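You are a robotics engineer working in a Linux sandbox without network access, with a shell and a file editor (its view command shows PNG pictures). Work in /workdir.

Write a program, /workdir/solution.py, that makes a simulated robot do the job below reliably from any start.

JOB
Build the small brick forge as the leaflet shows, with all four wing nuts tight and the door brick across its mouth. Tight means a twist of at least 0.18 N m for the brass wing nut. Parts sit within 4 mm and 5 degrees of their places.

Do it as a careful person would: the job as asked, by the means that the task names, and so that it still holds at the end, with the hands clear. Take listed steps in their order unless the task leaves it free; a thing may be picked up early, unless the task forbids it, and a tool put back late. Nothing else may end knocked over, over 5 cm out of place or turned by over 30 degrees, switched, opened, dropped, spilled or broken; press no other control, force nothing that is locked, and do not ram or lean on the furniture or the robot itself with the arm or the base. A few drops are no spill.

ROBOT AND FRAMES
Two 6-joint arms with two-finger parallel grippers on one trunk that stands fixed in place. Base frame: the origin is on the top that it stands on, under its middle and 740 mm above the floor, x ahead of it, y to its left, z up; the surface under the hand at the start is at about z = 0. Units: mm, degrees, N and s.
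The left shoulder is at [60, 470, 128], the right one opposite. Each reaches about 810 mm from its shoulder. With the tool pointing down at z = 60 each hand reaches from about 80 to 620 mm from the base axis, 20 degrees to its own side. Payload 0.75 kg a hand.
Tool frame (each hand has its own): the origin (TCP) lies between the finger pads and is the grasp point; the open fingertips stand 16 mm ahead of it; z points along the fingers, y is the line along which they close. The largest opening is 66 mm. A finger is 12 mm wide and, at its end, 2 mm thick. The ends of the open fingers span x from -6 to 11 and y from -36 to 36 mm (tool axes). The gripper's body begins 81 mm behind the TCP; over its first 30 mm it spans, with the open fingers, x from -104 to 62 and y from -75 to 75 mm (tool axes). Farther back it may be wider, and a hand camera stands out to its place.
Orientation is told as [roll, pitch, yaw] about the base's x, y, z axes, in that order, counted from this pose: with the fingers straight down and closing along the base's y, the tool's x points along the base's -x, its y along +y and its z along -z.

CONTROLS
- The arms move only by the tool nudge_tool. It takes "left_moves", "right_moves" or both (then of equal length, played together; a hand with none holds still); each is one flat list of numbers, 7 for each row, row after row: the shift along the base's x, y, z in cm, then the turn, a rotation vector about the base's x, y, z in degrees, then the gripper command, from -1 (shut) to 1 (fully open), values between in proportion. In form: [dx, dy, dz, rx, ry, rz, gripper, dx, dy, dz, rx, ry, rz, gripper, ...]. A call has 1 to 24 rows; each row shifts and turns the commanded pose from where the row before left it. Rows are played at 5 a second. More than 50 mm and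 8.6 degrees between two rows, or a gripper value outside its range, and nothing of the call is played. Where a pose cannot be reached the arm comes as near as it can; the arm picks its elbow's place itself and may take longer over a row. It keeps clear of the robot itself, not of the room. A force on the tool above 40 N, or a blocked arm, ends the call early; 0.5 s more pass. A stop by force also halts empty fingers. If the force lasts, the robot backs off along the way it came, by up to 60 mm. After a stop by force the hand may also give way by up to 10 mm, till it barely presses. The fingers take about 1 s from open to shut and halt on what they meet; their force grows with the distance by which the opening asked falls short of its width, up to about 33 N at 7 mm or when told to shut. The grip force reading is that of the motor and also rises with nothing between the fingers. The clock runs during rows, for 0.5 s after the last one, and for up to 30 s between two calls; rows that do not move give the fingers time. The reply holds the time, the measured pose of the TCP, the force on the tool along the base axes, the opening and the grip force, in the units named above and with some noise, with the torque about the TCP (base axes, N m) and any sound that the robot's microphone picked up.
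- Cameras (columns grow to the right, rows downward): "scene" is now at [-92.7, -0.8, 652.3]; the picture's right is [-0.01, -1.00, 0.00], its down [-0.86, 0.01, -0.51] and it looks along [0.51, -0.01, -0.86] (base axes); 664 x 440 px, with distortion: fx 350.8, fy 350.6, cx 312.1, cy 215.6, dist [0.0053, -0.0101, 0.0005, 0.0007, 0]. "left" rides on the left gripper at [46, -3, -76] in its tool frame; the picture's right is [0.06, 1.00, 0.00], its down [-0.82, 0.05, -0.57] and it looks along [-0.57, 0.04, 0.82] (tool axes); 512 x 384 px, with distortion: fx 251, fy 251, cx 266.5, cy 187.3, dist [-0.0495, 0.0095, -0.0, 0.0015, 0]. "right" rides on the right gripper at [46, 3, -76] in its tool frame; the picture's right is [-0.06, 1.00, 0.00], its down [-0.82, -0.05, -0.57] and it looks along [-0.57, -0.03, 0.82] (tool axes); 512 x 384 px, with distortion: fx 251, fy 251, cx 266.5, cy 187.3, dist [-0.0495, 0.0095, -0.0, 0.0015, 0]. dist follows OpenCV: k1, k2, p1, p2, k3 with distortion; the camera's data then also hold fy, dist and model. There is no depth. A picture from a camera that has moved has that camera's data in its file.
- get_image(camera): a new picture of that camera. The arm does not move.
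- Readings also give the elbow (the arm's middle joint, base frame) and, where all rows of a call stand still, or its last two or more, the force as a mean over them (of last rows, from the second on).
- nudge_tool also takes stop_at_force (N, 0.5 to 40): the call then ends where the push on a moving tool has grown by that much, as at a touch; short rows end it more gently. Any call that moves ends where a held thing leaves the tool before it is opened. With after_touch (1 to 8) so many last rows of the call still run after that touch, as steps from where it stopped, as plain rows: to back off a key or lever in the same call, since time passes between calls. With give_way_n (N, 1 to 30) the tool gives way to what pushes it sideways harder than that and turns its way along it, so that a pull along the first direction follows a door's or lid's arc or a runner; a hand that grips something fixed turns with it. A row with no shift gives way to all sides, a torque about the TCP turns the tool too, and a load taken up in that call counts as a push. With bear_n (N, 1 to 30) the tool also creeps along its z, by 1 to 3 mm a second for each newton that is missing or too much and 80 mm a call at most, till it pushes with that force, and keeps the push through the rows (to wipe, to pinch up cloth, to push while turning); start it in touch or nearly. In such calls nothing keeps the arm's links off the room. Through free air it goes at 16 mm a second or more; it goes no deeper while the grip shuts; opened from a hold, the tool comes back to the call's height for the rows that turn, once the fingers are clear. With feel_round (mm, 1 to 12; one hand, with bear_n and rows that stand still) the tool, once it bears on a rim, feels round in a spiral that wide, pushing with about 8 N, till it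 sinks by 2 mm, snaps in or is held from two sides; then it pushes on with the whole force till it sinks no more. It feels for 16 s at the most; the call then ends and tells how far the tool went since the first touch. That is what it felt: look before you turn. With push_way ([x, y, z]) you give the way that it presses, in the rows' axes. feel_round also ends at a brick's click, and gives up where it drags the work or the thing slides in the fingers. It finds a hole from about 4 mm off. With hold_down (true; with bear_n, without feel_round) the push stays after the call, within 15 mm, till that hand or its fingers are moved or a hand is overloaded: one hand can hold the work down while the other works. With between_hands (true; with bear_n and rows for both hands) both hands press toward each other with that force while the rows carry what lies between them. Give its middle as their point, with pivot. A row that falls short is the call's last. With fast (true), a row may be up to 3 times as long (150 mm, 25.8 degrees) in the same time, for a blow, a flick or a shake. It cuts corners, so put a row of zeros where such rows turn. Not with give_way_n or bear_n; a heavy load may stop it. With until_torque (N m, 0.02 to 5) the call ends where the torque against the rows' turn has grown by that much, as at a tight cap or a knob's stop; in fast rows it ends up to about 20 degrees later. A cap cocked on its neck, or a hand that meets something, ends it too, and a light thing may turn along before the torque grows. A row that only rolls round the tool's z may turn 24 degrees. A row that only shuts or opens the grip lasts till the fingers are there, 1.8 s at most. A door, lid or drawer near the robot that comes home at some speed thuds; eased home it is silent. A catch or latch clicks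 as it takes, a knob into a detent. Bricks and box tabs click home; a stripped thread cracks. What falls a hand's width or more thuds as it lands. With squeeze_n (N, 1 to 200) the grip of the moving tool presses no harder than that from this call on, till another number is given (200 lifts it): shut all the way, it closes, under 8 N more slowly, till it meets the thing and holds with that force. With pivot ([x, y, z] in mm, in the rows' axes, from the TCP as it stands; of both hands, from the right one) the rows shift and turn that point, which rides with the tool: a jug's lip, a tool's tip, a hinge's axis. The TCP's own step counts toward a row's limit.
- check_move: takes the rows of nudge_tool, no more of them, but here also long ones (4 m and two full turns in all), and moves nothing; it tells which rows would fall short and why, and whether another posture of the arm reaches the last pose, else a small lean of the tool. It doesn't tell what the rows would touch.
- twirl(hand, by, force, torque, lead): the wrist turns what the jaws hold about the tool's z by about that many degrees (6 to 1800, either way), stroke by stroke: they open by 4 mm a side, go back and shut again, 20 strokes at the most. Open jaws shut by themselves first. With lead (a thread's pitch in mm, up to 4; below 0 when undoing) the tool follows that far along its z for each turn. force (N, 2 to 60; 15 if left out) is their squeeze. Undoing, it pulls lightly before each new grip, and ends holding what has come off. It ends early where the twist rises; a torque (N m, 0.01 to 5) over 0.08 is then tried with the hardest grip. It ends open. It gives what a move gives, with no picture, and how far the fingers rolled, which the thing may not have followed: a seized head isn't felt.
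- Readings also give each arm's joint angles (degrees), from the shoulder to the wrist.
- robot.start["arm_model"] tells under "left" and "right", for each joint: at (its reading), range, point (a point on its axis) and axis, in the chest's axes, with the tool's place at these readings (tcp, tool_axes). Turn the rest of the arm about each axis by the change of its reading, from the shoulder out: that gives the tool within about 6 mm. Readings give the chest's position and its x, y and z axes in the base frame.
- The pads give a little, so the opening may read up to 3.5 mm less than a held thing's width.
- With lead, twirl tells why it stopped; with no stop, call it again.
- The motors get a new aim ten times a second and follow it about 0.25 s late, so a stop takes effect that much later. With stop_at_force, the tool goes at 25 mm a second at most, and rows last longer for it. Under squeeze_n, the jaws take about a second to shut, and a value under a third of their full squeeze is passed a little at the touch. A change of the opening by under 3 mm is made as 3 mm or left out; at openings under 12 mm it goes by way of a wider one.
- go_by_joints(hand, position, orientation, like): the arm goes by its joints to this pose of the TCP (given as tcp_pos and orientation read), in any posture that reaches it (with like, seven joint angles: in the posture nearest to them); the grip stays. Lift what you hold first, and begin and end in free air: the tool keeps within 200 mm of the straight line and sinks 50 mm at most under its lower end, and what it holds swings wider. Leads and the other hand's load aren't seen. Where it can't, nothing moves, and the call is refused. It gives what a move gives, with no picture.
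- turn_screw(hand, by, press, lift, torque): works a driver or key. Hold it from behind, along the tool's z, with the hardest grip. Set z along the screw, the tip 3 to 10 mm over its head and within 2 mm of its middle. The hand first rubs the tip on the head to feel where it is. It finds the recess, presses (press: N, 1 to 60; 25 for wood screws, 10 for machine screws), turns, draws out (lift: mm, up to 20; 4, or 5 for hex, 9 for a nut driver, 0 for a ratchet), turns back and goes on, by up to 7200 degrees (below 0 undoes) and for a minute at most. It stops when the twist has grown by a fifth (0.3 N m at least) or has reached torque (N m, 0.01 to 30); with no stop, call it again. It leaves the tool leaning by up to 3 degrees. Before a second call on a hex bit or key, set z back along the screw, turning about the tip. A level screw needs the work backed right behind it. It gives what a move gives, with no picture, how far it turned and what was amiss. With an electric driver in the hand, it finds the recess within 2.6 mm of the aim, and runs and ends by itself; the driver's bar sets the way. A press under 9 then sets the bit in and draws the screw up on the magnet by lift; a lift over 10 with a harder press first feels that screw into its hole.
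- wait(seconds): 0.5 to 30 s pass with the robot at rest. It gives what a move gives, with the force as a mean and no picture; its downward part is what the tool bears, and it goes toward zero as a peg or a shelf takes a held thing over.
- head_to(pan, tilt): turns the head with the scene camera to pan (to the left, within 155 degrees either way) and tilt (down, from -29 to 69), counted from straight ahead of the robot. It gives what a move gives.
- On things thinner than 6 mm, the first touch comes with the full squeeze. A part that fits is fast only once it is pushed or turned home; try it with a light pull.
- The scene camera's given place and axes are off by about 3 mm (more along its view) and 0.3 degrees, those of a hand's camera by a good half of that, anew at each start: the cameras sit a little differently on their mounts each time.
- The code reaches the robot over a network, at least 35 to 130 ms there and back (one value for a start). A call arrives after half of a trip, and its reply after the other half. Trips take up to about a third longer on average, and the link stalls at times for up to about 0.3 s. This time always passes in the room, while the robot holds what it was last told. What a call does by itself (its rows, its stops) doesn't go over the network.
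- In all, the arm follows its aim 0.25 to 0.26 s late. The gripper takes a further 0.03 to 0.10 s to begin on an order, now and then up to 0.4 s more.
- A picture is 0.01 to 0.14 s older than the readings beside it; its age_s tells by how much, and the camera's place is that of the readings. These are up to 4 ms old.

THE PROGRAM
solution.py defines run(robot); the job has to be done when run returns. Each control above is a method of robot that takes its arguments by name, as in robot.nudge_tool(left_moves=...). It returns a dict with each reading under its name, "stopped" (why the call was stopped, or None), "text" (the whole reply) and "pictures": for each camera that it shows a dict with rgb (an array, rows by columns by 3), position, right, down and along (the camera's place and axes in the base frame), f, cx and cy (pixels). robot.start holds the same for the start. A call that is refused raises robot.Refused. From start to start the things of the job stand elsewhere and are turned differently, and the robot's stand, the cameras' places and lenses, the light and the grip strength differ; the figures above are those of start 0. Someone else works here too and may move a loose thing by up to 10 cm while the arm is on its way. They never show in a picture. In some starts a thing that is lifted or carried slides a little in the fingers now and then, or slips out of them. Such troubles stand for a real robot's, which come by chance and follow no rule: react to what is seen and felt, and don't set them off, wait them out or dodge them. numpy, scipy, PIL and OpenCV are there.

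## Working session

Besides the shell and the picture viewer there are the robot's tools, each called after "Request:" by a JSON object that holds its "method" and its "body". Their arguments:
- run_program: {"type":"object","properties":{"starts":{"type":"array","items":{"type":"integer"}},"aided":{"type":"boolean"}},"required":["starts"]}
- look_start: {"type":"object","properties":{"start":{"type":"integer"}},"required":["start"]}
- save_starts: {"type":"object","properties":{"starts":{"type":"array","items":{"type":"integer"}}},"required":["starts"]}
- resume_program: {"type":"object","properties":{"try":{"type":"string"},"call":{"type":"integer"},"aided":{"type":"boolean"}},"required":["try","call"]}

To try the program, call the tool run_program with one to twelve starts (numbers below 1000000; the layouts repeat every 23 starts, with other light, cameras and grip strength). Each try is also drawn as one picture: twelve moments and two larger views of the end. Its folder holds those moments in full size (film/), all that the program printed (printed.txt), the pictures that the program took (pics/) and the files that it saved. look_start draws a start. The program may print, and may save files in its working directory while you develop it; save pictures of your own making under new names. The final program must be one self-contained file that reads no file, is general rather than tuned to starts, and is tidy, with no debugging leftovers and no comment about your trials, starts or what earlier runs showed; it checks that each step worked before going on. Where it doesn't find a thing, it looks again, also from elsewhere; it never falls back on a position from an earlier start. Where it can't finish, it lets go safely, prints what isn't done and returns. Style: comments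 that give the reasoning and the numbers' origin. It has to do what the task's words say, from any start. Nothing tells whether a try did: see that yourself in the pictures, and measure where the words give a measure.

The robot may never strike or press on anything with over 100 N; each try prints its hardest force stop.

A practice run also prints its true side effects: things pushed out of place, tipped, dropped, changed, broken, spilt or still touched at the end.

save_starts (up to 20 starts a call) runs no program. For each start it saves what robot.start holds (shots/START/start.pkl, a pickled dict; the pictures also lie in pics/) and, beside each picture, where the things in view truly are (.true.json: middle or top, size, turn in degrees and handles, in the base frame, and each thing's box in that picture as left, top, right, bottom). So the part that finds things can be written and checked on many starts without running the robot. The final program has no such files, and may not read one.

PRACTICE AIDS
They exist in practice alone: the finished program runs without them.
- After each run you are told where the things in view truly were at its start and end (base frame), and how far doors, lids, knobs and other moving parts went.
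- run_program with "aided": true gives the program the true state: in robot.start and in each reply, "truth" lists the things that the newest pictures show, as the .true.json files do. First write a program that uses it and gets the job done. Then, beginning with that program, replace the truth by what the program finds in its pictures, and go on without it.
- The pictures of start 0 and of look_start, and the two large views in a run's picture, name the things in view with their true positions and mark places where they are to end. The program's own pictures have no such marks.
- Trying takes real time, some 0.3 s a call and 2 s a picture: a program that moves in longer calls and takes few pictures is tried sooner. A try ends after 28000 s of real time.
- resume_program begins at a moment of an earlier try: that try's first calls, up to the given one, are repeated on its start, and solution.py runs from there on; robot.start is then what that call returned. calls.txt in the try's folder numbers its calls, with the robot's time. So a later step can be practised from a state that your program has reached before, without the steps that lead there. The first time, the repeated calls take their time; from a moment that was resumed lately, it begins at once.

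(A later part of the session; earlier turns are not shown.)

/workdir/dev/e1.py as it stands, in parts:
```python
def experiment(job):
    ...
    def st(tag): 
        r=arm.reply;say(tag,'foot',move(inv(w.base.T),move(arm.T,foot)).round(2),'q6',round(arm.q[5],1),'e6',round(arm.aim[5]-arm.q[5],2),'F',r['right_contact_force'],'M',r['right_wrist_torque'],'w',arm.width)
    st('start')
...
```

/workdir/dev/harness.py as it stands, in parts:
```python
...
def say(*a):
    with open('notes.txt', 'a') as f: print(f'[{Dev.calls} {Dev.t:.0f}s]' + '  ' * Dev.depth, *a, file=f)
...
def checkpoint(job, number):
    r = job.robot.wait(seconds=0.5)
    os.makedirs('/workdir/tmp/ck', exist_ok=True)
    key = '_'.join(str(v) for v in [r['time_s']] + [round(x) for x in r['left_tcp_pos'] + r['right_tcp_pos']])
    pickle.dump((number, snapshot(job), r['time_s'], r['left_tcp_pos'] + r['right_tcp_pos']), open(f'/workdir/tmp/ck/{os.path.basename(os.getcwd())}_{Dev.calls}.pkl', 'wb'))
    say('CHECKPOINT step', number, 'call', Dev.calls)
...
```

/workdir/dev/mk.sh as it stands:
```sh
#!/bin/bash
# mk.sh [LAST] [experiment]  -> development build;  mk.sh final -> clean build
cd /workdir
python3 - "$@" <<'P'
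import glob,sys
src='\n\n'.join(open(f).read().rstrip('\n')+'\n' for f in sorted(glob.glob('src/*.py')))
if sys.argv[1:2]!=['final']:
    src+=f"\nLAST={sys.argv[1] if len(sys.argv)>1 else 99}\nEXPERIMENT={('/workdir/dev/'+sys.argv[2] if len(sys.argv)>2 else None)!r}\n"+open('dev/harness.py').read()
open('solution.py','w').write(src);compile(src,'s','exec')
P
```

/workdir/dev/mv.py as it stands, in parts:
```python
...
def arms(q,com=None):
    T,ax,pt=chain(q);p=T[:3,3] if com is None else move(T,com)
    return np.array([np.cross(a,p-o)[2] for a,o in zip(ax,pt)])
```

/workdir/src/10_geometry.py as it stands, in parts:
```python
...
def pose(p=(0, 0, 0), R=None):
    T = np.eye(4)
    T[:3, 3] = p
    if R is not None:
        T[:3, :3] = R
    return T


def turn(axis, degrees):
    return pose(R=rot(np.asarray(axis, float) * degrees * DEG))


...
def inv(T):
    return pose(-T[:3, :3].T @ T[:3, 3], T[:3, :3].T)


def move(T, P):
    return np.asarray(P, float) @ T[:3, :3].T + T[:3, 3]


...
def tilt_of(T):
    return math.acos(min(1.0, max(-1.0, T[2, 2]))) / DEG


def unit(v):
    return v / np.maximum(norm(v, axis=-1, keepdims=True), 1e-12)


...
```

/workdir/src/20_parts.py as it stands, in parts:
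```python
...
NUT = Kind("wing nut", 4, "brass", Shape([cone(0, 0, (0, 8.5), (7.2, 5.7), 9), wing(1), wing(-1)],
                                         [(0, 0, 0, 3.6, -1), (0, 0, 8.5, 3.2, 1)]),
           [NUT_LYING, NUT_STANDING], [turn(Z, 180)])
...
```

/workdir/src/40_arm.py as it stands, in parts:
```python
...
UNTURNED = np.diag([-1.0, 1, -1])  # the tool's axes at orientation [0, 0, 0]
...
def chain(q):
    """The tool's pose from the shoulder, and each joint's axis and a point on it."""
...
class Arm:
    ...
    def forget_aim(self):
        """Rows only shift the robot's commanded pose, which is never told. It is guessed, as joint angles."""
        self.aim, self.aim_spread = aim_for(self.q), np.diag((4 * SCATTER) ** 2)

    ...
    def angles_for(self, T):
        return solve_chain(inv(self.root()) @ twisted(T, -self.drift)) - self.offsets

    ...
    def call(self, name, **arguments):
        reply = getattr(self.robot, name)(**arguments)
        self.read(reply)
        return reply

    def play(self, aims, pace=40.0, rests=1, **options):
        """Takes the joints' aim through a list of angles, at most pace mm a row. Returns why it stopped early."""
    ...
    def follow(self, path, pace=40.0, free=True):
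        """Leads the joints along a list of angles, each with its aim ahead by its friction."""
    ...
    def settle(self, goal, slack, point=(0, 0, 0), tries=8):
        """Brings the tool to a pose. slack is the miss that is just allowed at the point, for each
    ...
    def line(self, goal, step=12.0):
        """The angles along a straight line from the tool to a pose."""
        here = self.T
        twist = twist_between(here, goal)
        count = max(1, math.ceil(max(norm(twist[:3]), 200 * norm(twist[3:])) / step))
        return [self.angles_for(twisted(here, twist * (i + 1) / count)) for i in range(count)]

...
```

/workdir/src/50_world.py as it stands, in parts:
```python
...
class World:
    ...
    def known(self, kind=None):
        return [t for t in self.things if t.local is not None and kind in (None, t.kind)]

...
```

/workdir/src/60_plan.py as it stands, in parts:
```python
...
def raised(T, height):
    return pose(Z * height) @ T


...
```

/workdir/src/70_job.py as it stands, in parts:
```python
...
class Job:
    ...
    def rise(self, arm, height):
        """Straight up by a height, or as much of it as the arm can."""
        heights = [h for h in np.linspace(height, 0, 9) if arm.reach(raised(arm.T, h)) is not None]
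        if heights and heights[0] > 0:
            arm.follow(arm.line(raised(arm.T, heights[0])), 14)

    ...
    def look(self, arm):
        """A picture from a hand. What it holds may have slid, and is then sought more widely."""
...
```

View /workdir/start0/pics/000_scene.png

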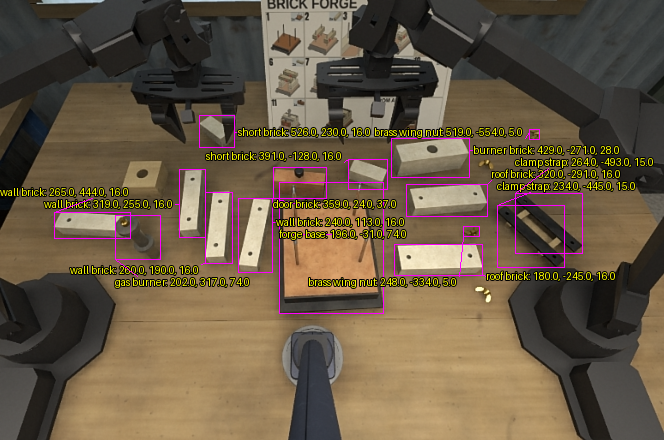

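```bash
cd /workdir; cut -c1-220 runs/018_start1/notes.txt | grep -v "tight" | head -150
```

```text
[388 0s] resumed 0.0999999999999659 /workdir/tmp/ck/017_start1_388.pkl
[388 0s] start foot [ 50.69  58.25 147.31] q6 -5.9 e6 -0.01 F [5.0, 6.0, 9.3] M [-0.17, 0.25, 0.02] w 31.8
[389 602s] follow 1 10 contact lag [-0.  -0.2  0.1] at [388.3 -32.  164.5] q3 46 F [3.3, 4.4, -2.4] w 31.8
[389 602s] turned 0 foot [ 50.67  58.46 147.22] q6 -5.9 e6 0.02 F [3.3, 4.4, -2.4] M [-0.04, -0.04, -0.07] w 31.8
[390 604s] follow 1 6 contact lag [ 0.3  0.7 -2.7] at [387.8 -33.  172.2] q3 46 F [7.0, 10.7, 0.3] w 31.8
[390 604s]   pull foot [ 50.31  57.65 154.95] q6 -6.0 e6 0.1 F [7.0, 10.7, 0.3] M [0.09, 0.02, 0.0] w 31.8
[391 606s] follow 1 6 contact lag [ 0.4  0.9 -5.5] at [387.8 -33.3 166.1] q3 46 F [-2.4, -3.1, 4.8] w 31.8
[391 606s]   press foot [ 50.19  57.24 148.8 ] q6 -5.9 e6 -0.1 F [-2.4, -3.1, 4.8] M [-0.21, 0.15, -0.01] w 31.8
[392 608s] follow 5 10 contact lag [ 0.4  0.5 -1.6] at [387.7 -32.6 166.2] q3 45 F [-9.8, -13.1, -3.8] w 31.8
[392 608s] turned 15 foot [ 50.12  57.8  148.94] q6 9.8 e6 0.18 F [-9.8, -13.1, -3.8] M [0.25, -0.13, 0.01] w 31.8
[393 610s] follow 1 6 contact lag [ 0.4  0.8 -1.4] at [387.1 -33.7 172.6] q3 45 F [6.2, 6.4, -1.1] w 31.8
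[393 610s]   pull foot [ 49.64  56.85 155.33] q6 9.8 e6 -0.0 F [6.2, 6.4, -1.1] M [-0.01, 0.08, -0.02] w 31.8
[394 611s] follow 1 6 contact lag [-0.1 -0.3 -4.3] at [387.6 -32.7 164.8] q3 45 F [-7.8, -9.7, -0.2] w 31.8
[394 611s]   press foot [ 50.02  57.61 147.57] q6 9.8 e6 0.02 F [-7.8, -9.7, -0.2] M [0.22, -0.06, 0.02] w 31.8
[395 613s] follow 5 10 contact lag [ 0.7  0.4 -0.2] at [387.4 -32.3 164.8] q3 44 F [-7.9, -12.4, -5.0] w 31.8
[395 613s] turned 30 foot [ 49.78  58.1  147.51] q6 25.5 e6 0.03 F [-7.9, -12.4, -5.0] M [0.25, -0.09, 0.09] w 31.8
[396 615s] follow 1 6 contact lag [-0.1 -0.2  5.4] at [387.3 -32.4 164.4] q3 44 F [13.7, 20.0, 0.5] w 31.8
[396 615s]   pull foot [ 49.7   58.03 147.12] q6 25.5 e6 -0.04 F [13.7, 20.0, 0.5] M [-0.24, 0.21, -0.04] w 31.8
[397 617s] follow 1 6 contact lag [ 0.1  0.3 -4.1] at [387.3 -32.5 164.7] q3 44 F [3.1, 5.6, 8.9] w 31.8
[397 617s]   press foot [ 49.71  57.9  147.4 ] q6 25.5 e6 -0.01 F [3.1, 5.6, 8.9] M [-0.09, 0.26, 0.02] w 31.8
[398 618s] opening (45,) 44.8 0.1
[399 618s] look right corr [-0.1  0.1  0.1] 0.1 door b:0.90 strap:0.94 roof b:1.00 wall b:0.73 wing n:0.82(0.3,0.8) cpu 0.2
[399 618s] nut wing nut@[388.7 -31.7 146.7]/121
[400 619s] CHECKPOINT step 10 call 400
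[404 625s] settle [ 0.7  0.3 10.3  0.2 -0.5  0. ] -> [-0.35 -0.05 -0.6  -0.77  0.41 -0.41] 3 calls
[404 625s] fork foot [ 51.19  58.92 154.63] q6 -65.1 e6 -0.16 F [10.4, 14.5, 4.7] M [-0.22, 0.12, -0.03] w 44.8
[405 627s] opening (17,) 16.6 0.1
[405 627s] shut foot [ 50.22  59.49 154.27] q6 -65.1 e6 -0.22 F [6.2, 8.1, 0.5] M [-0.12, -0.05, -0.03] w 16.6
[406 627s] look right corr [ 0.2  0.  -0.5] 0.1 wing n:0.72 roof b:0.96 strap:1.00 roof b:0.33 wall b:0.72 base:1.00 wall b:1.00 cpu 0.2
[407 630s] stroke 0 None foot [ 53.01  55.98 164.7 ] q6 154.5 e6 0.2 F [-3.4, -3.5, -0.5] M [-0.06, 0.0, 0.02] w 16.6
[408 632s] opening (44,) 43.7 0.0
[412 641s] settle [ 1.6  0.6  1.7  0.3 -0.2 -0.2] -> [ 1.01  0.94 -0.79 -0.02 -0.18 -0.08] 2 calls
[413 642s] opening (17,) 31.8 32.6
[413 642s] shut foot [ 51.98  58.55 154.65] q6 -64.7 e6 -0.35 F [14.1, 18.3, 0.0] M [-0.25, 0.12, -0.02] w 31.8
[414 645s] stroke 1 None foot [ 51.27  59.73 158.68] q6 154.6 e6 0.38 F [6.2, 7.4, -5.6] M [-0.07, 0.03, 0.08] w 31.4
[415 646s] opening (44,) 43.7 0.1
[419 656s] settle [ 1.  -1.  -3.8 -0.5  0.6 -0. ] -> [ 0.45 -0.24 -0.9  -0.23  0.59  0.01] 2 calls
[420 657s] opening (17,) 16.6 1.0
[420 657s] shut foot [ 51.63  58.29 154.22] q6 -64.9 e6 0.25 F [-0.2, 1.6, -1.9] M [0.04, -0.06, 0.01] w 16.6
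[421 660s] stroke 2 None foot [ 50.64  57.66 153.87] q6 155.1 e6 0.35 F [4.6, 6.6, 4.6] M [-0.31, 0.14, 0.04] w 16.6
[422 661s] opening (44,) 43.7 0.0
[425 670s] settle [-2.4  0.4 -2.2 -0.2  0.1  0.4] -> [-0.25  0.4   0.49 -0.1  -0.42 -0.45] 1 calls
[426 671s] opening (17,) 16.6 0.0
[426 671s] shut foot [ 50.71  58.34 152.  ] q6 -65.5 e6 -0.03 F [0.0, 1.1, -1.0] M [0.18, -0.23, -0.03] w 16.6
[427 674s] stroke 3 None foot [ 48.71  59.43 149.53] q6 154.2 e6 0.32 F [5.5, 6.6, 0.8] M [-0.25, 0.05, 0.02] w 17.0
[428 676s] opening (44,) 44.0 0.0
[431 684s] settle [ 0.9 -0.6 -1.3  0.2  0.2  0. ] -> [ 0.34 -0.49  0.16  0.32  0.21  0.03] 1 calls
[432 685s] opening (17,) 17.0 0.0
[432 685s] shut foot [ 51.04  58.68 147.44] q6 -64.4 e6 -0.04 F [7.2, 10.8, 3.5] M [-0.2, 0.11, -0.03] w 17.0
[433 688s] stroke 4 None foot [ 49.7   57.63 151.24] q6 155.3 e6 0.23 F [-0.5, -1.1, 0.6] M [-0.2, 0.05, 0.02] w 18.1
[434 690s] opening (44,) 44.0 0.1
[438 699s] settle [ 0.4  0.7  2.3  0.  -0.3 -0. ] -> [-0.67 -0.72 -0.94 -0.53  0.11 -0.05] 2 calls
[439 699s] look right corr [ 0. -0.  0.] 0.1 wing n:0.30 strap:0.85 roof b:0.90 wall b:0.11 roof b:0.28 base:1.00 cpu 0.1
[440 701s] opening (17,) 17.0 0.1
[440 701s] shut foot [ 51.87  59.84 154.01] q6 -64.8 e6 -0.02 F [-4.1, -6.8, -4.2] M [0.17, -0.18, 0.02] w 17.0
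[441 704s] stroke 5 None foot [ 54.92  58.72 158.87] q6 154.8 e6 0.43 F [-3.5, -6.4, -2.5] M [-0.04, -0.06, -0.02] w 16.6
[442 705s] opening (44,) 43.3 0.0
[444 712s] settle [ 0.7 -0.6  0.8  0.8 -0.2 -0. ] -> [ 0.66 -0.65  0.84  0.76 -0.25 -0.03] 0 calls
[445 714s] opening (17,) 17.0 0.2
[445 714s] shut foot [ 50.44  60.18 148.53] q6 -65.1 e6 0.14 F [2.5, 3.6, 2.7] M [-0.15, 0.01, 0.0] w 17.0
[446 717s] stroke 6 None foot [ 51.15  57.11 146.48] q6 154.8 e6 0.27 F [-8.8, -14.2, -6.1] M [0.17, -0.16, 0.05] w 17.0
[447 718s] opening (44,) 44.0 0.1
[451 728s] settle [ 2.4 -0.3  2.8 -0.1 -0.3  0.1] -> [ 0.3   0.4   0.13 -0.03  0.34  0.09] 2 calls
[452 729s] opening (17,) 17.0 0.0
[452 729s] shut foot [ 51.13  58.35 150.5 ] q6 -64.6 e6 0.2 F [-0.8, -0.9, -0.8] M [0.1, -0.01, 0.03] w 17.0
[453 732s] stroke 7 None foot [ 49.8   57.19 150.81] q6 155.0 e6 0.6 F [-1.3, -2.6, -0.5] M [-0.26, 0.12, -0.01] w 17.4
[454 733s] opening (44,) 44.4 0.0
[459 743s] settle [-0.  -1.3  2.7 -0.   0.1  0.3] -> [ 1.57  0.7   3.68  0.53 -0.23 -0.37] 3 calls
[460 745s] opening (17,) 17.4 0.5
[460 745s] shut foot [ 49.29  57.06 146.85] q6 -65.1 e6 -0.04 F [0.0, 0.9, -3.5] M [0.1, -0.11, -0.02] w 17.4
[461 748s] stroke 8 None foot [ 49.22  58.76 147.86] q6 154.4 e6 0.41 F [2.6, 3.6, -1.1] M [-0.08, -0.03, 0.02] w 16.3
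[462 749s] opening (44,) 44.0 0.1
[467 759s] settle [-0.7  0.3 -8.2 -0.2  0.3 -0.1] -> [-0.03  0.68  1.04 -0.07 -0.01  0.12] 3 calls
[468 761s] opening (17,) 17.0 0.0
[468 761s] shut foot [ 50.8   58.17 148.46] q6 -64.7 e6 0.18 F [-1.2, -2.0, -0.9] M [0.17, -0.19, 0.03] w 17.0
[469 764s] stroke 9 None foot [ 50.89  58.33 142.76] q6 155.6 e6 -0.1 F [-0.1, 1.8, -2.2] M [0.03, -0.11, 0.01] w 17.8
[470 766s] opening (44,) 44.0 0.0
[474 775s] settle [-1.6  1.5  5.9  0.5 -0.5  0.5] -> [ 0.23 -0.23  1.04  0.19 -0.66  0.03] 2 calls
[475 775s] look right corr [-0.1 -0.  -0. ] 0.0 wing n:0.35 strap:0.06 roof b:0.93 wall b:0.22 roof b:0.28 base:1.00 cpu 0.1
[475 775s] refind . wing nut@[388.8 -31.7 146.4]/121
[476 777s] opening (17,) 17.0 0.1
[476 777s] shut foot [ 50.37  59.6  148.79] q6 -64.8 e6 0.12 F [2.8, 3.3, -3.4] M [0.17, -0.03, 0.07] w 17.0
[477 780s] stroke 10 None foot [ 50.71  59.02 160.14] q6 155.2 e6 0.09 F [2.3, 3.2, 2.4] M [-0.15, 0.2, 0.04] w 17.0
[478 781s] opening (44,) 44.0 0.0
[483 792s] settle [ 2.3 -1.4 -4.9 -0.3  0.6 -0.3] -> [ 0.27  0.68  2.18 -0.23  0.45 -0.15] 3 calls
[484 793s] opening (17,) 17.0 0.7
[484 793s] shut foot [ 52.54  56.74 146.51] q6 -64.8 e6 0.13 F [-2.7, -4.9, -3.0] M [0.1, -0.14, -0.01] w 17.0
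[485 796s]   !! nudge_tool stopped in row 13 (right hand): the torque grew by the amount asked; the commanded pose is now the measured one ['stopped in row 13 (right hand): the torque grew by the amount asked; the comman
[485 796s] stroke 11 stopped in row 13 (right hand): the torque grew by the amount asked; the commanded pose is now the measured one foot [ 50.72  57.7  142.83] q6 154.1 e6 0.0 F [4.3, 5.8, 3.5] M [-0.05, 0.17, 0.01] w 1
[487 799s] opening (44,) 44.4 0.1
[490 807s] settle [-1.3  0.5  2.5 -0.3 -0.4 -0.2] -> [-0.97  0.63 -0.48 -0.27 -0.46 -0.15] 1 calls
[491 809s] opening (17,) 17.4 0.0
[491 809s] shut foot [ 51.73  59.41 148.47] q6 -65.3 e6 0.08 F [8.7, 11.8, 4.1] M [-0.26, 0.13, -0.04] w 17.4
[492 810s]   !! nudge_tool stopped in row 6 (right hand): the torque grew by the amount asked; the commanded pose is now the measured one ['stopped in row 6 (right hand): the torque grew by the amount asked; the commande
[492 810s] stroke 12 stopped in row 6 (right hand): the torque grew by the amount asked; the commanded pose is now the measured one foot [ 55.63  56.4  150.57] q6 -3.2 e6 0.0 F [5.4, 6.3, 5.2] M [-0.18, 0.13, -0.02] w 14
[524 848s] opening (44,) 44.4 0.0
[529 858s] settle [ 1.7 -3.   3.4  0.3 -0.2 -0.2] -> [0.21 0.61 0.11 1.08 0.31 0.53] 3 calls
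[530 860s] opening (17,) 17.4 0.1
[530 860s] shut foot [ 50.67  58.25 147.51] q6 -64.1 e6 0.16 F [7.9, 10.2, 2.4] M [0.05, -0.1, 0.03] w 17.4
[531 862s]   !! nudge_tool stopped in row 6 (right hand): the torque grew by the amount asked; the commanded pose is now the measured one ['stopped in row 6 (right hand): the torque grew by the amount asked; the commande
[531 862s] stroke 13 stopped in row 6 (right hand): the torque grew by the amount asked; the commanded pose is now the measured one foot [ 54.63  51.59 150.61] q6 17.2 e6 0.0 F [0.0, -0.8, 1.5] M [-0.08, -0.04, 0.03] w 1
[559 895s] opening (44,) 43.7 0.1
[563 904s] settle [ 3.3 -3.3  4.   0.3  0.1 -0.4] -> [-0.19  0.19  0.18  0.02 -0.21  0.06] 2 calls
[564 906s] opening (17,) 16.6 0.1
[564 906s] shut foot [ 50.08  59.82 146.87] q6 -64.8 e6 -0.16 F [1.7, 1.8, 0.1] M [0.02, -0.13, -0.02] w 16.6
[565 907s]   !! nudge_tool stopped in row 6 (right hand): the torque grew by the amount asked; the commanded pose is now the measured one ['stopped in row 6 (right hand): the torque grew by the amount asked; the commande
[565 907s] stroke 14 stopped in row 6 (right hand): the torque grew by the amount asked; the commanded pose is now the measured one foot [ 52.9   60.55 143.79] q6 -1.3 e6 0.0 F [1.8, 3.3, 1.9] M [-0.15, 0.18, -0.01] w 15
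[588 935s]   !! nudge_tool stopped in row 3 (right hand): the arm was blocked; the commanded pose is now the measured one ['stops so far: 1', 'stopped in row 3 (right hand): the arm was blocked; the commanded pose is now
[589 936s]   !! nudge_tool None ['stops so far: 1']
[590 938s]   !! nudge_tool None ['stops so far: 1']
[591 939s]   !! nudge_tool stopped in row 3 (right hand): the arm was blocked; the commanded pose is now the measured one ['stops so far: 2', 'stopped in row 3 (right hand): the arm was blocked; the commanded pose is now
[592 941s]   !! nudge_tool None ['stops so far: 2']
[593 942s]   !! nudge_tool None ['stops so far: 2']
[594 944s]   !! nudge_tool stopped in row 3 (right hand): the arm was blocked; the commanded pose is now the measured one ['stops so far: 3', 'stopped in row 3 (right hand): the arm was blocked; the commanded pose is now
[595 945s]   !! nudge_tool None ['stops so far: 3']
[596 946s]   !! nudge_tool None ['stops so far: 3']
[597 948s]   !! nudge_tool stopped in row 3 (right hand): the arm was blocked; the commanded pose is now the measured one ['stops so far: 4', 'stopped in row 3 (right hand): the arm was blocked; the commanded pose is now
[598 949s]   !! nudge_tool None ['stops so far: 4']
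[599 950s]   !! nudge_tool None ['stops so far: 4']
[600 952s]   !! nudge_tool stopped in row 3 (right hand): the arm was blocked; the commanded pose is now the measured one ['stops so far: 5', 'stopped in row 3 (right hand): the arm was blocked; the commanded pose is now
[601 953s]   !! nudge_tool None ['stops so far: 5']
[602 954s]   !! nudge_tool None ['stops so far: 5']
[603 956s]   !! nudge_tool stopped in row 3 (right hand): the arm was blocked; the commanded pose is now the measured one ['stops so far: 6', 'stopped in row 3 (right hand): the arm was blocked; the commanded pose is now
[604 957s]   !! nudge_tool None ['stops so far: 6']
[605 958s]   !! nudge_tool None ['stops so far: 6']
[606 960s]   !! nudge_tool None ['stops so far: 6']
[606 960s] opening (44,) 44.0 0.0
[607 965s]   !! nudge_tool None ['stops so far: 6']
[608 966s]   !! nudge_tool None ['stops so far: 6']
[609 967s]   !! nudge_tool None ['stops so far: 6']
[609 967s] settle [-1.4 -1.4  4.4 -0.3 -0.   3. ] -> [ 0.53  0.17 -0.46  0.24 -0.24  0.47] 1 calls
[610 967s] look right corr [0.1 0.1 0. ] 0.0 strap:0.18 base:0.83 roof b:0.96 roof b:0.29 wall b:0.59 cpu 0.1
[611 969s]   !! nudge_tool stopped in row 2 (right hand): the held thing left the tool; the commanded pose is now the measured one ['stops so far: 6', 'stopped in row 2 (right hand): the held thing left the tool; the com
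[611 969s] opening (17,) 18.1 0.0
[611 969s] shut foot [ 59.25  58.82 152.29] q6 -65.3 e6 0.0 F [-1.4, -2.3, -0.7] M [0.05, -0.02, 0.02] w 18.1
[612 970s]   !! nudge_tool None ['stops so far: 6']
[613 972s]   !! nudge_tool None ['stops so far: 6']
[614 973s]   !! nudge_tool None ['stops so far: 6']
[615 974s]   !! nudge_tool None ['stops so far: 6']
[616 975s]   !! nudge_tool None ['stops so far: 6']
[617 976s]   !! nudge_tool None ['stops so far: 6']
[618 977s]   !! nudge_tool None ['stops so far: 6']
[619 978s]   !! nudge_tool None ['stops so far: 6']
[620 980s]   !! nudge_tool None ['stops so far: 6']
[621 981s]   !! nudge_tool None ['stops so far: 6']
[622 982s]   !! nudge_tool None ['stops so far: 6']
[623 983s]   !! nudge_tool None ['stops so far: 6']
[624 984s]   !! nudge_tool None ['stops so far: 6']
[625 986s]   !! nudge_tool None ['stops so far: 6']
[626 987s]   !! nudge_tool None ['stops so far: 6']
```

```bash
cd /workdir; cat runs/018_start1/printed.txt | head -60; ls runs/018_start1/ov runs/016_start1/ov; cut -c1-200 runs/016_start1/notes.txt | head -80
```

```text
calls 844 time 1265.9 cpu 5 done 10 troubles 0
runs/016_start1/ov:
0342.jpg
0342d.jpg
0345.jpg
0347.jpg
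0353.jpg
0361.jpg
0361d.jpg
0363.jpg
0365.jpg
0371.jpg
0373.jpg

runs/018_start1/ov:
0399.jpg
0406.jpg
0439.jpg
0475.jpg
0610.jpg
0844.jpg
[338 0s] resumed 0.19999999999998863 /workdir/tmp/ck/015_start1_338.pkl
[339 528s] CHECKPOINT step 10 call 339
[339 528s] step 10
[339 528s]   inspect wing nut@[ 235.7 -375.4    0. ]/0
[339 528s]     view right [ 235.68 -375.39    0.  ] 60
[341 534s]       follow 4 42  lag [-0.9  0.3  1.6] at [ 204.8 -310.2   90.2] q3 131 F [-0.2, 2.0, 3.6] w 65.9
[342 534s]       look right corr [ 0.2 -0.3 -0.4] 0.1 burner:0.19 cpu 0.1
[342 534s]     found [('wing nut@[ 241.4 -381.5    8.2]/-154', 0.87)] cpu 0.7
[342 534s]   carry wing nut@[ 241.4 -381.5    8.2]/-154 Goal(<[388.6 -31.6 139. ] y0 t0> True)
[342 534s]     route [4.407957687599078,Stop(right <[ 233.6 -365.    16.6] y-64 t142> o52 d0),Goal(<[ 116.8 -260.1    3.2] y-110 t20> False),Stop(right <[ 125.4 -263.1   21.1] y-20 t126> o41 d0)] cpu 
[342 534s]     pick wing nut@[ 241.4 -381.5    8.2]/-154 Stop(right <[ 233.6 -365.    16.6] y-64 t142> o52 d0)
[344 542s]       follow 3 42  lag [-0.3 -0.4 -1.2] at [ 233.9 -364.6   67.8] q3 138 F [-0.4, 1.8, 3.2] w 52.2
[344 542s]       verify right wing nut@[ 241.4 -381.5    8.2]/-154 <[ 241.4 -381.5    8.2] y-154 t112>
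[345 542s]         look right corr [-0.4 -0.6 -0.6] 0.1 burner:0.50 wing n:0.81(1.5,1.6) cpu 0.1
[346 544s]       follow 3 14  lag [ 1.  -0.6  0.1] at [ 231.7 -363.7   38.5] q3 139 F [0.3, 1.5, 4.1] w 52.2
[346 544s]       verify right wing nut@[ 240.1 -380.9    8.2]/-156 <[ 241.4 -381.5    8.2] y-154 t112>
[347 544s]         look right corr [0.1 0.  0. ] 0.0 burner:0.43 wing n:0.77(0.5,0.6) cpu 0.1
[348 546s]       follow 1 14  lag [-0.2  0.1  0.6] at [ 232.6 -364.    26.1] q3 140 F [0.4, 1.3, 3.1] w 52.2
[348 546s]       settle [-0.2  0.1  0.6  0.1 -0.1 -0.2] -> [-0.24  0.1   0.57  0.05 -0.1  -0.19] 0 calls
[349 547s]       follow 1 10 contact lag [-0.2 -0.2  0.2] at [ 232.6 -363.7   18.5] q3 140 F [-0.8, 0.6, 3.2] w 52.2
[350 548s]       settle [-0.2 -0.3 -1.8 -0.2  0.1 -0.1] -> [-0.56 -0.53  0.31 -0.16  0.19 -0.02] 1 calls
[351 549s]       opening (0,) 31.8 32.8
[352 551s]       follow 3 14  lag [-0.5 -1.1 -2.2] at [ 233.4 -362.5   48.5] q3 139 F [1.8, -1.2, -5.8] w 31.8
[353 551s]       look right corr [0. 0. 0.] 0.0 burner:0.40 wing n*:0.92(0.3,3.3) cpu 0.1
[353 551s]       refind . burner brick@[ 372.  -302.1   28. ]/39
[353 551s]     place Goal(<[ 116.8 -260.1    3.2] y-110 t20> False) Stop(right <[ 125.4 -263.1   21.1] y-20 t126> o41 d0)
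[354 557s]       follow 4 30  lag [-0.   1.4  2. ] at [ 124.1 -264.    40. ] q3 138 F [1.8, 0.2, 4.2] w 31.8
[355 558s]       follow 2 9  lag [-0.5 -0.6 -1.7] at [ 124.5 -261.9   25.6] q3 139 F [1.5, -0.5, 3.7] w 31.8
[356 559s]       follow 1 9 contact lag [ 0.3 -0.7 -0.5] at [ 122.  -262.8   21.4] q3 139 F [-1.3, -3.2, 7.3] w 31.8
[356 559s]       let_go right 41.4 <[ 116.8 -260.1    3.2] y-110 t20>
[357 560s]         opening (41.4,) 41.8 0.1
[358 562s]       follow 4 14  lag [-0.2 -1.1 -1.1] at [ 121.  -261.9   67.2] q3 137 F [0.3, 0.2, -5.2] w 41.8
[358 562s]   inspect wing nut@[ 116.8 -260.1    3.2]/-110
[358 562s]     view right [ 116.85 -260.07    0.  ] 60
[360 570s]       follow 3 42  lag [ 0.3 -0.4  2.6] at [  94.2 -251.4   70. ] q3 138 F [-0.5, 1.2, 3.0] w 65.9
[361 570s]       look right corr [0.1 0.2 0.2] 0.1 door b:0.97 cpu 0.0
[361 570s]     found [('wing nut@[ 118.3 -261.6    0. ]/67', 0.92)] cpu 0.6
[361 570s]   carry wing nut@[ 118.3 -261.6    0. ]/67 Goal(<[388.6 -31.6 139. ] y0 t0> True)
[361 570s]     route [1.0,Stop(right <[ 117.5 -261.3   18.4] y157 t172> o52 d0),Goal(<[388.6 -31.6 139. ] y150 t0> True),Stop(right <[388.1 -32.3 157.4] y-120 t172> o41 d0)] cpu 0.4
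[361 570s]     pick wing nut@[ 118.3 -261.6    0. ]/67 Stop(right <[ 117.5 -261.3   18.4] y157 t172> o52 d0)
[362 572s]       follow 1 42  lag [-1.5  0.4 -3.2] at [ 119.  -261.7   71.7] q3 139 F [0.6, 5.3, -0.3] w 52.9
[362 572s]       verify right wing nut@[ 118.3 -261.6    0. ]/67 <[ 118.3 -261.6    0. ] y67 t0>
[363 572s]         look right corr [-0.1  0.  -0.1] 0.0 base:0.50 wing n:0.87(0.6,0.4) cpu 0.1
[364 574s]       follow 3 14  lag [-0.2  0.3  1.6] at [ 117.1 -261.7   38.8] q3 142 F [-0.5, 1.0, 3.9] w 52.9
[364 574s]       verify right wing nut@[ 117.8 -261.8    0. ]/68 <[ 118.3 -261.6    0. ] y67 t0>
[365 574s]         look right corr [ 0.1 -0.  -0.1] 0.0 wing n:0.86 cpu 0.1
[366 576s]       follow 1 14  lag [-1.1  0.3 -0.2] at [ 118.2 -261.4   28.6] q3 143 F [-1.1, 0.9, 3.9] w 52.9
[366 576s]       settle [-1.1  0.3 -0.2  0.2  0.1 -0.2] -> [-1.06  0.28 -0.16  0.25  0.08 -0.16] 0 calls
[367 577s]       follow 1 10 contact lag [-0.3 -0.1  0.5] at [ 117.5 -261.    19.9] q3 144 F [0.1, 0.7, 3.0] w 52.9
[368 578s]       settle [-0.3 -0.1 -1.5 -0.  -0.   0.1] -> [-0.06 -0.49 -0.37  0.05 -0.15  0.07] 1 calls
[369 579s]       opening (0,) 31.8 33.6
[370 581s]       follow 3 14  lag [-0.  -0.1 -0.9] at [ 117.8 -259.5   49.6] q3 141 F [0.8, 0.0, -5.9] w 31.8
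[371 581s]       look right corr [0.  0.  0.1] 0.0 wing n*:0.96(1.3,1.4) cpu 0.1
[371 581s]     place Goal(<[388.6 -31.6 139. ] y150 t0> True) Stop(right <[388.1 -32.3 157.4] y-120 t172> o41 d0)
[372 586s]       follow 3 30  lag [-0.5  2.1  5.5] at [389.  -33.8 172.1] q3 40 F [2.8, 3.7, -2.8] w 31.8
[373 586s]       look right corr [ 0.1 -0.1  0.6] 0.1 door b:0.84 burner:0.76 strap:0.73 roof b:0.86 wall b:0.83 roof b:0.63 wing n*:0.89(0.5,0.6) cpu 0.1
[374 587s]       CHECKPOINT step 10 call 374
[374 587s] END [('base@[338.  -90.9  -0.1]/0', False), ('leaflet@[ 566.6 -123.1   -0. ]/0', False), ('holder@[427.5 316.3  -0. ]/2', False), ('wall brick@[338.1 -30.5  54. ]/0', True), ('wall brick@[ 
```

```bash
cd /workdir; cat > dev/e2.py <<'E'
def experiment(job):
    w=job.world;arm=w.arms[1];nut=[n for n in w.known(NUT) if n.T[2,3]>100][0]
    rod=move(w.base.T,(51,59,0))
    def st(tag):
        r=arm.reply;say(tag,'tip',move(inv(w.base.T),move(arm.T,(0,0,16))).round(2),'q',arm.q.round(2),'F',r['right_contact_force'],'M',r['right_wrist_torque'],'w',arm.width,'t',r['time_s'])
    st('start')
    y=nut.T[:3,0]*np.sign(nut.T[:3,0]@arm.T[:3,1]);y=unit(y*[1,1,0]);axis=-Z
    T=pose(np.r_[rod[:2],147+5.5+16],np.c_[np.cross(y,axis),y,axis])
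    # free-air rolls
    U=raised(T,30)@turn(Y,0)
    job.rise(arm,30)
    st('up')
    for k in range(4):
        arm.play([arm.aim+[0,0,0,0,0,120 if k==0 else (-200 if k%2 else 200)]]);st(f'roll {k}')
    for k in range(6):
        q=arm.q.copy();q[5]+=(-200 if q[5]>0 else 200)
        G=pose(arm.shoulder)@chain(q)[0]
        ang=list(arm.reply['right_joint angles'])
        try:
            r=arm.call('go_by_joints',hand='right',position=[float(v) for v in G[:3,3]],orientation=[float(v) for v in Rotation.from_matrix(G[:3,:3]@UNTURNED).as_euler('xyz',degrees=True)])
            say(r['text'][:100].replace('\n',' | '),ang,r['right_joint angles'])
        except Exception as e: say('refused',e)
        st(f'gbj {k}')
    arm.forget_aim()
    arm.follow([arm.angles_for(raised(T,25))]);arm.settle(raised(T,25),(1,1,2,1,1,2),(0,0,16),tries=4)
    arm.follow(arm.line(T),10);arm.settle(T,(1,1,1.5,1,1,2),(0,0,16),tries=6);st('at nut');job.look(arm)
    checkpoint(job,10)
    for k in range(6):
        r=arm.call('twirl',hand='right',by=720,force=10,lead=1.0,torque=0.3);say(r['text'].replace('\n',' | ')[:700]);st(f'twirl {k}')
        job.look(arm)
        if nut.local is None: break
E
dev/mk.sh 99 e2.py
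```

```text
(no output)
```

Request:
{"method": "resume_program", "body": {"try": "018_start1", "call": 400}}

```text
start 1: the program ran to its end; ended at 658 s after 15 calls; force stops 0; side effects: none; picture: runs/019_start1/film.png
truly, at the start (base frame, mm): forge base middle [313.0, -90.0, 74.0], turned -90.0 degrees; wall brick middle [292.0, 51.0, 16.0], turned -84.0 degrees; wall brick middle [173.0, 172.0, 16.0], turned -100.0 degrees; wall brick middle [128.0, -27.0, 16.0], turned -153.0 degrees; wall brick middle [293.0, 355.0, 16.0], turned 126.0 degrees; short brick middle [492.0, 8.0, 16.0], turned 36.0 degrees; roof brick middle [62.0, -184.0, 16.0], turned -156.0 degrees; clamp strap middle [265.0, -434.0, 15.0], turned -8.0 degrees; short brick middle [485.0, 214.0, 16.0], turned -145.0 degrees; roof brick middle [585.0, -432.0, 16.0], turned -19.0 degrees; clamp strap middle [257.0, -490.0, 15.0], turned -8.0 degrees; burner brick middle [368.0, -300.0, 28.0], turned -141.0 degrees; gas burner middle [421.0, 131.0, 74.0], turned -130.0 degrees; door brick middle [497.0, -162.0, 37.0], turned 90.0 degrees; brass wing nut middle [397.0, -540.0, 5.0], turned 104.0 degrees; brass wing nut middle [407.0, -640.0, 5.0], turned -79.0 degrees
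truly, at the end (base frame, mm): forge base middle [337.0, -71.0, 74.0], turned -89.0 degrees; wall brick middle [358.0, -11.0, 54.0], turned 91.0 degrees; wall brick middle [358.0, -12.0, 86.0], turned 91.0 degrees; wall brick middle [359.0, -130.0, 54.0], turned 91.0 degrees; wall brick middle [358.0, -130.0, 86.0], turned 91.0 degrees; short brick middle [415.0, -71.0, 54.0], turned 91.0 degrees; roof brick middle [409.0, -70.0, 118.0], turned 91.0 degrees; clamp strap middle [410.0, -68.0, 137.0], turned 91.0 degrees; short brick middle [415.0, -72.0, 86.0], turned -89.0 degrees; roof brick middle [308.0, -72.0, 118.0], turned 91.0 degrees; clamp strap middle [308.0, -71.0, 137.0], turned 91.0 degrees; burner brick middle [368.0, -300.0, 28.0], turned -141.0 degrees; gas burner middle [421.0, 131.0, 74.0], turned -130.0 degrees; door brick middle [497.0, -162.0, 37.0], turned 90.0 degrees; brass wing nut middle [408.0, -10.0, 154.0], turned -58.0 degrees; brick forge leaflet middle [658.0, -121.0, 133.0], turned -91.0 degrees
                                   ~^^^^^^^^^^^^^^^^^^^^^^^^^^^^^^
  File "solution.py", line 654, in settle
    self.follow([self.q + step])
    ~~~~~~~~~~~^^^^^^^^^^^^^^^^^
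  File "solution.py", line 1701, in <lambda>
    f = getattr(cls, name); setattr(cls, name, lambda self, *a, **k: h(f, self, *a, **k))
                                                                     ~^^^^^^^^^^^^^^^^^^
  File "solution.py", line 1723, in _
    q0 = arm.q.copy(); f(arm, path, pace, free)
                       ~^^^^^^^^^^^^^^^^^^^^^^^
  File "solution.py", line 618, in follow
    raise Trouble(f"the {self.side} arm was stopped: {stopped}")
<run_path>.Trouble: the right arm was stopped: out of reach

calls 415 time 657.9 cpu 0 done 10 troubles 0
```

```bash
cd /workdir; cut -c1-330 runs/019_start1/notes.txt | head -60; cat runs/019_start1/calls.txt | tail -18 | cut -c1-200
```

```text
[400 0s] resumed 0.19999999999998863 /workdir/tmp/ck/018_start1_400.pkl
[400 0s] start tip [ 50.76  58.46 146.99] q [54.39 38.91 44.88 -5.51 93.31 25.49] F [1.7, 1.7, 2.7] M [-0.17, 0.21, 0.01] w 44.8 t 619.1
[401 621s] follow 3 14  lag [-0.   1.3 -1.9] at [386.9 -34.3 194.7] q3 36 F [-9.4, -13.4, -7.2] w 44.8
[401 621s] up tip [ 50.87  57.09 178.87] q [ 54.36  40.67  35.51  -5.66 100.81  25.01] F [-9.4, -13.4, -7.2] M [0.26, -0.1, 0.01] w 44.8 t 621.0
[402 623s] roll 0 tip [ 51.15  56.99 176.76] q [ 54.4   41.11  35.1   -5.86 101.16 144.57] F [-6.0, -7.7, -4.2] M [0.17, -0.21, 0.01] w 44.8 t 623.2
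[403 626s] roll 1 tip [ 51.27  57.72 178.22] q [ 54.4   41.23  34.6   -5.77 101.33 -54.81] F [-9.2, -12.9, -5.8] M [0.25, -0.07, 0.03] w 44.8 t 626.1
[404 629s] roll 2 tip [ 51.4   57.37 179.09] q [ 54.42  41.37  34.17  -5.9  101.69 144.63] F [-8.9, -13.8, -6.3] M [0.17, -0.22, 0.01] w 44.8 t 629.1
[405 632s] roll 3 tip [ 51.69  57.6  176.79] q [ 54.42  41.28  34.8   -5.92 101.17 -55.12] F [-6.5, -10.1, -5.6] M [0.25, -0.1, 0.03] w 44.8 t 632.1
[406 635s] time_s: 635.4 | left_tcp_pos: [229.9, 539.0, 267.1] | left_orientation: [-0.2, -1.2, 25.3] | left_contact_ [54.4, 41.3, 0.0, 34.7, -5.9, 101.2, -55.2] [54.4, 42.0, 0.0, 35.1, -5.9, 101.4, 144.6]
[406 635s] gbj 0 tip [ 50.99  56.99 168.01] q [ 54.47  42.02  35.08  -6.01 101.37 144.6 ] F [-9.5, -12.3, -5.6] M [0.2, -0.15, 0.05] w 44.8 t 635.4
[407 639s] time_s: 638.8 | left_tcp_pos: [229.9, 539.0, 267.1] | left_orientation: [-0.2, -1.2, 25.3] | left_contact_ [54.4, 42.0, 0.0, 35.1, -5.9, 101.4, 144.6] [54.4, 42.6, 0.0, 35.5, -6.1, 101.5, -55.4]
[407 639s] gbj 1 tip [ 51.13  55.71 160.06] q [ 54.4   42.63  35.45  -6.07 101.47 -55.39] F [-4.6, -5.1, -0.9] M [0.09, -0.04, 0.02] w 44.8 t 638.8
[408 642s] time_s: 642.1 | left_tcp_pos: [229.9, 539.0, 267.1] | left_orientation: [-0.2, -1.2, 25.3] | left_contact_ [54.4, 42.6, 0.0, 35.5, -6.1, 101.5, -55.4] [54.4, 43.1, 0.0, 36.0, -6.1, 101.3, 144.2]
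[408 642s] gbj 2 tip [ 50.48  55.48 153.08] q [ 54.46  43.15  35.83  -6.15 101.42 144.21] F [-5.2, -7.1, -2.5] M [0.21, -0.08, 0.1] w 44.8 t 642.1
[409 645s] time_s: 645.4 | left_tcp_pos: [229.9, 539.0, 267.1] | left_orientation: [-0.2, -1.2, 25.3] | left_contact_ [54.4, 43.1, 0.0, 36.0, -6.1, 101.3, 144.2] [54.4, 43.7, 0.0, 36.2, -6.2, 101.4, -55.6]
[409 645s] gbj 3 tip [ 50.43  54.31 145.57] q [ 54.42  43.69  36.26  -6.23 101.42 -55.56] F [-6.9, -10.7, -3.6] M [0.23, -0.09, 0.03] w 44.8 t 645.4
[410 649s] time_s: 648.7 | left_tcp_pos: [229.9, 539.0, 267.1] | left_orientation: [-0.2, -1.2, 25.3] | left_contact_ [54.4, 43.7, 0.0, 36.2, -6.2, 101.4, -55.6] [54.5, 44.2, 0.0, 36.3, -6.2, 101.6, 144.2]
[410 649s] gbj 4 tip [ 49.06  53.95 139.89] q [ 54.51  44.27  36.28  -6.24 101.74 144.19] F [-2.2, -5.1, -0.2] M [-0.08, 0.17, -0.04] w 44.8 t 648.7
[411 652s] time_s: 652.0 | left_tcp_pos: [229.9, 539.0, 267.1] | left_orientation: [-0.2, -1.2, 25.3] | left_contact_ [54.5, 44.2, 0.0, 36.3, -6.2, 101.6, 144.2] [55.5, 44.3, 0.0, 36.7, -6.1, 103.5, -53.0]
[411 652s] gbj 5 tip [ 36.19  53.87 136.81] q [ 55.55  44.28  36.87  -6.11 103.36 -52.94] F [-14.0, -14.7, 7.2] M [0.19, -0.17, -0.42] w 43.3 t 652.0
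[415 658s]   !! nudge_tool None ['right hand out of reach, approached as far as the arm can: row 1 (row 1: the arm is stretched; short by 9.0 mm and 1.0 degrees)']
[415 658s] Traceback (most recent call last):
  File "solution.py", line 1771, in run
    if EXPERIMENT: exec(open(EXPERIMENT).read(), globals()); experiment(job)
                                                             ~~~~~~~~~~^^^^^
  File "<string>", line 25, in experiment
  File "solution.py", line 1701, in <lambda>
    f = getattr(cls, name); setattr(cls, name, lambda self, *a, **k: h(f, self, *a, **k))
                                                                     ~^^^^^^^^^^^^^^^^^^
  File "solution.py", line 1719, in _
    c = Dev.calls; m0 = arm.miss(goal, point); r = f(arm, goal, slack, point, **k)
                                                   ~^^^^^^^^^^^^^^^^^^^^^^^^^^^^^^
  File "solution.py", line 654, in settle
    self.follow([self.q + step])
    ~~~~~~~~~~~^^^^^^^^^^^^^^^^^
  File "solution.py", line 1701, in <lambda>
    f = getattr(cls, name); setattr(cls, name, lambda self, *a, **k: h(f, self, *a, **k))
                                                                     ~^^^^^^^^^^^^^^^^^^
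  File "solution.py", line 1723, in _
    q0 = arm.q.copy(); f(arm, path, pace, free)
                       ~^^^^^^^^^^^^^^^^^^^^^^^
  File "solution.py", line 618, in follow
    raise Trouble(f"the {self.side} arm was stopped: {stopped}")
<run_path>.Trouble: the right arm was stopped: out of reach

[415 658s] END [('base@[338.4 -90.9  -0. ]/0', False), ('leaflet@[ 566.6 -123.1   -0. ]/0', False), ('holder@[427.5 316.3  -0. ]/2', False), ('wall brick@[338.5 -30.5  54.1]/0', True), ('wall brick@[ 338.2 -150.4   54. ]/-0', True), ('wall brick@[338.9 -31.9  85.8]/-180', True), ('wall brick@[ 337.4 -150.6   86.3]/0', True), ('s
398 617.8 s nudge_tool
399 617.9 s get_image
400 619.1 s wait
401 621.0 s nudge_tool
402 623.2 s nudge_tool
403 626.1 s nudge_tool
404 629.1 s nudge_tool
405 632.1 s nudge_tool
406 635.4 s go_by_joints
407 638.8 s go_by_joints
408 642.1 s go_by_joints
409 645.4 s go_by_joints
410 648.7 s go_by_joints
411 652.0 s go_by_joints
412 655.0 s nudge_tool
413 656.0 s nudge_tool
414 657.1 s nudge_tool
415 657.9 s nudge_tool
```

View /workdir/runs/019_start1/film.png

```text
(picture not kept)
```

```bash
cd /workdir; cat > dev/e2.py <<'E'
def experiment(job):
    w=job.world;arm=w.arms[1];nut=[n for n in w.known(NUT) if n.T[2,3]>100][0]
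    rod=move(w.base.T,(51,59,0))
    def st(tag):
        r=arm.reply;say(tag,'tip',move(inv(w.base.T),move(arm.T,(0,0,16))).round(2),'tilt',round(180-tilt_of(arm.T),1),'q',arm.q.round(2),'F',r['right_contact_force'],'M',r['right_wrist_torque'],'w',arm.width,'t',r['time_s'])
    st('start')
    y=nut.T[:3,0]*np.sign(nut.T[:3,0]@arm.T[:3,1]);y=unit(y*[1,1,0]);axis=-Z
    T=pose(np.r_[rod[:2],147+5.5+16],np.c_[np.cross(y,axis),y,axis])
    say(arm.angles_for(T))
    arm.follow(arm.line(T),10);arm.settle(T,(1,1,1.5,1,1,2),(0,0,16),tries=6);st('at nut');job.look(arm)
    checkpoint(job,10)
    for k in range(7):
        r=arm.call('twirl',hand='right',by=[180,360,720][min(k,2)],force=10,lead=1.0,torque=0.3);st(f'twirl {k}')
        say([l for l in r['text'].split('\n') if not l.startswith(('left_', 'right_', 'chest', 'head pan', 'time_s', 'taken'))],[k for k in r if not k.startswith(('left','right'))])
        job.look(arm)
E
dev/mk.sh 99 e2.py
```

```text
(no output)
```

Request:
{"method": "resume_program", "body": {"try": "018_start1", "call": 400}}

```text
start 1: the program ran to its end; ended at 647 s after 23 calls; force stops 0; side effects: none; picture: runs/020_start1/film.png
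truly, at the start (base frame, mm): forge base middle [313.0, -90.0, 74.0], turned -90.0 degrees; wall brick middle [292.0, 51.0, 16.0], turned -84.0 degrees; wall brick middle [173.0, 172.0, 16.0], turned -100.0 degrees; wall brick middle [128.0, -27.0, 16.0], turned -153.0 degrees; wall brick middle [293.0, 355.0, 16.0], turned 126.0 degrees; short brick middle [492.0, 8.0, 16.0], turned 36.0 degrees; roof brick middle [62.0, -184.0, 16.0], turned -156.0 degrees; clamp strap middle [265.0, -434.0, 15.0], turned -8.0 degrees; short brick middle [485.0, 214.0, 16.0], turned -145.0 degrees; roof brick middle [585.0, -432.0, 16.0], turned -19.0 degrees; clamp strap middle [257.0, -490.0, 15.0], turned -8.0 degrees; burner brick middle [368.0, -300.0, 28.0], turned -141.0 degrees; gas burner middle [421.0, 131.0, 74.0], turned -130.0 degrees; door brick middle [497.0, -162.0, 37.0], turned 90.0 degrees; brass wing nut middle [397.0, -540.0, 5.0], turned 104.0 degrees; brass wing nut middle [407.0, -640.0, 5.0], turned -79.0 degrees
truly, at the end (base frame, mm): forge base middle [314.0, -90.0, 74.0], turned -90.0 degrees; wall brick middle [336.0, -30.0, 54.0], turned 90.0 degrees; wall brick middle [336.0, -31.0, 86.0], turned 90.0 degrees; wall brick middle [335.0, -150.0, 54.0], turned 90.0 degrees; wall brick middle [334.0, -150.0, 86.0], turned 90.0 degrees; short brick middle [392.0, -91.0, 54.0], turned 90.0 degrees; roof brick middle [385.0, -91.0, 118.0], turned 90.0 degrees; clamp strap middle [386.0, -89.0, 137.0], turned 90.0 degrees; short brick middle [392.0, -93.0, 86.0], turned -90.0 degrees; roof brick middle [285.0, -91.0, 118.0], turned 90.0 degrees; clamp strap middle [285.0, -89.0, 137.0], turned 90.0 degrees; burner brick middle [368.0, -300.0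, 28.0], turned -141.0 degrees; gas burner middle [421.0, 131.0, 74.0], turned -130.0 degrees; door brick middle [497.0, -162.0, 37.0], turned 90.0 degrees; brass wing nut middle [375.0, -431.0, 5.0], turned -120.0 degrees; brass wing nut middle [386.0, -31.0, 154.0], turned -59.0 degrees
calls 423 time 646.6 cpu 2 done 10 troubles 0
```

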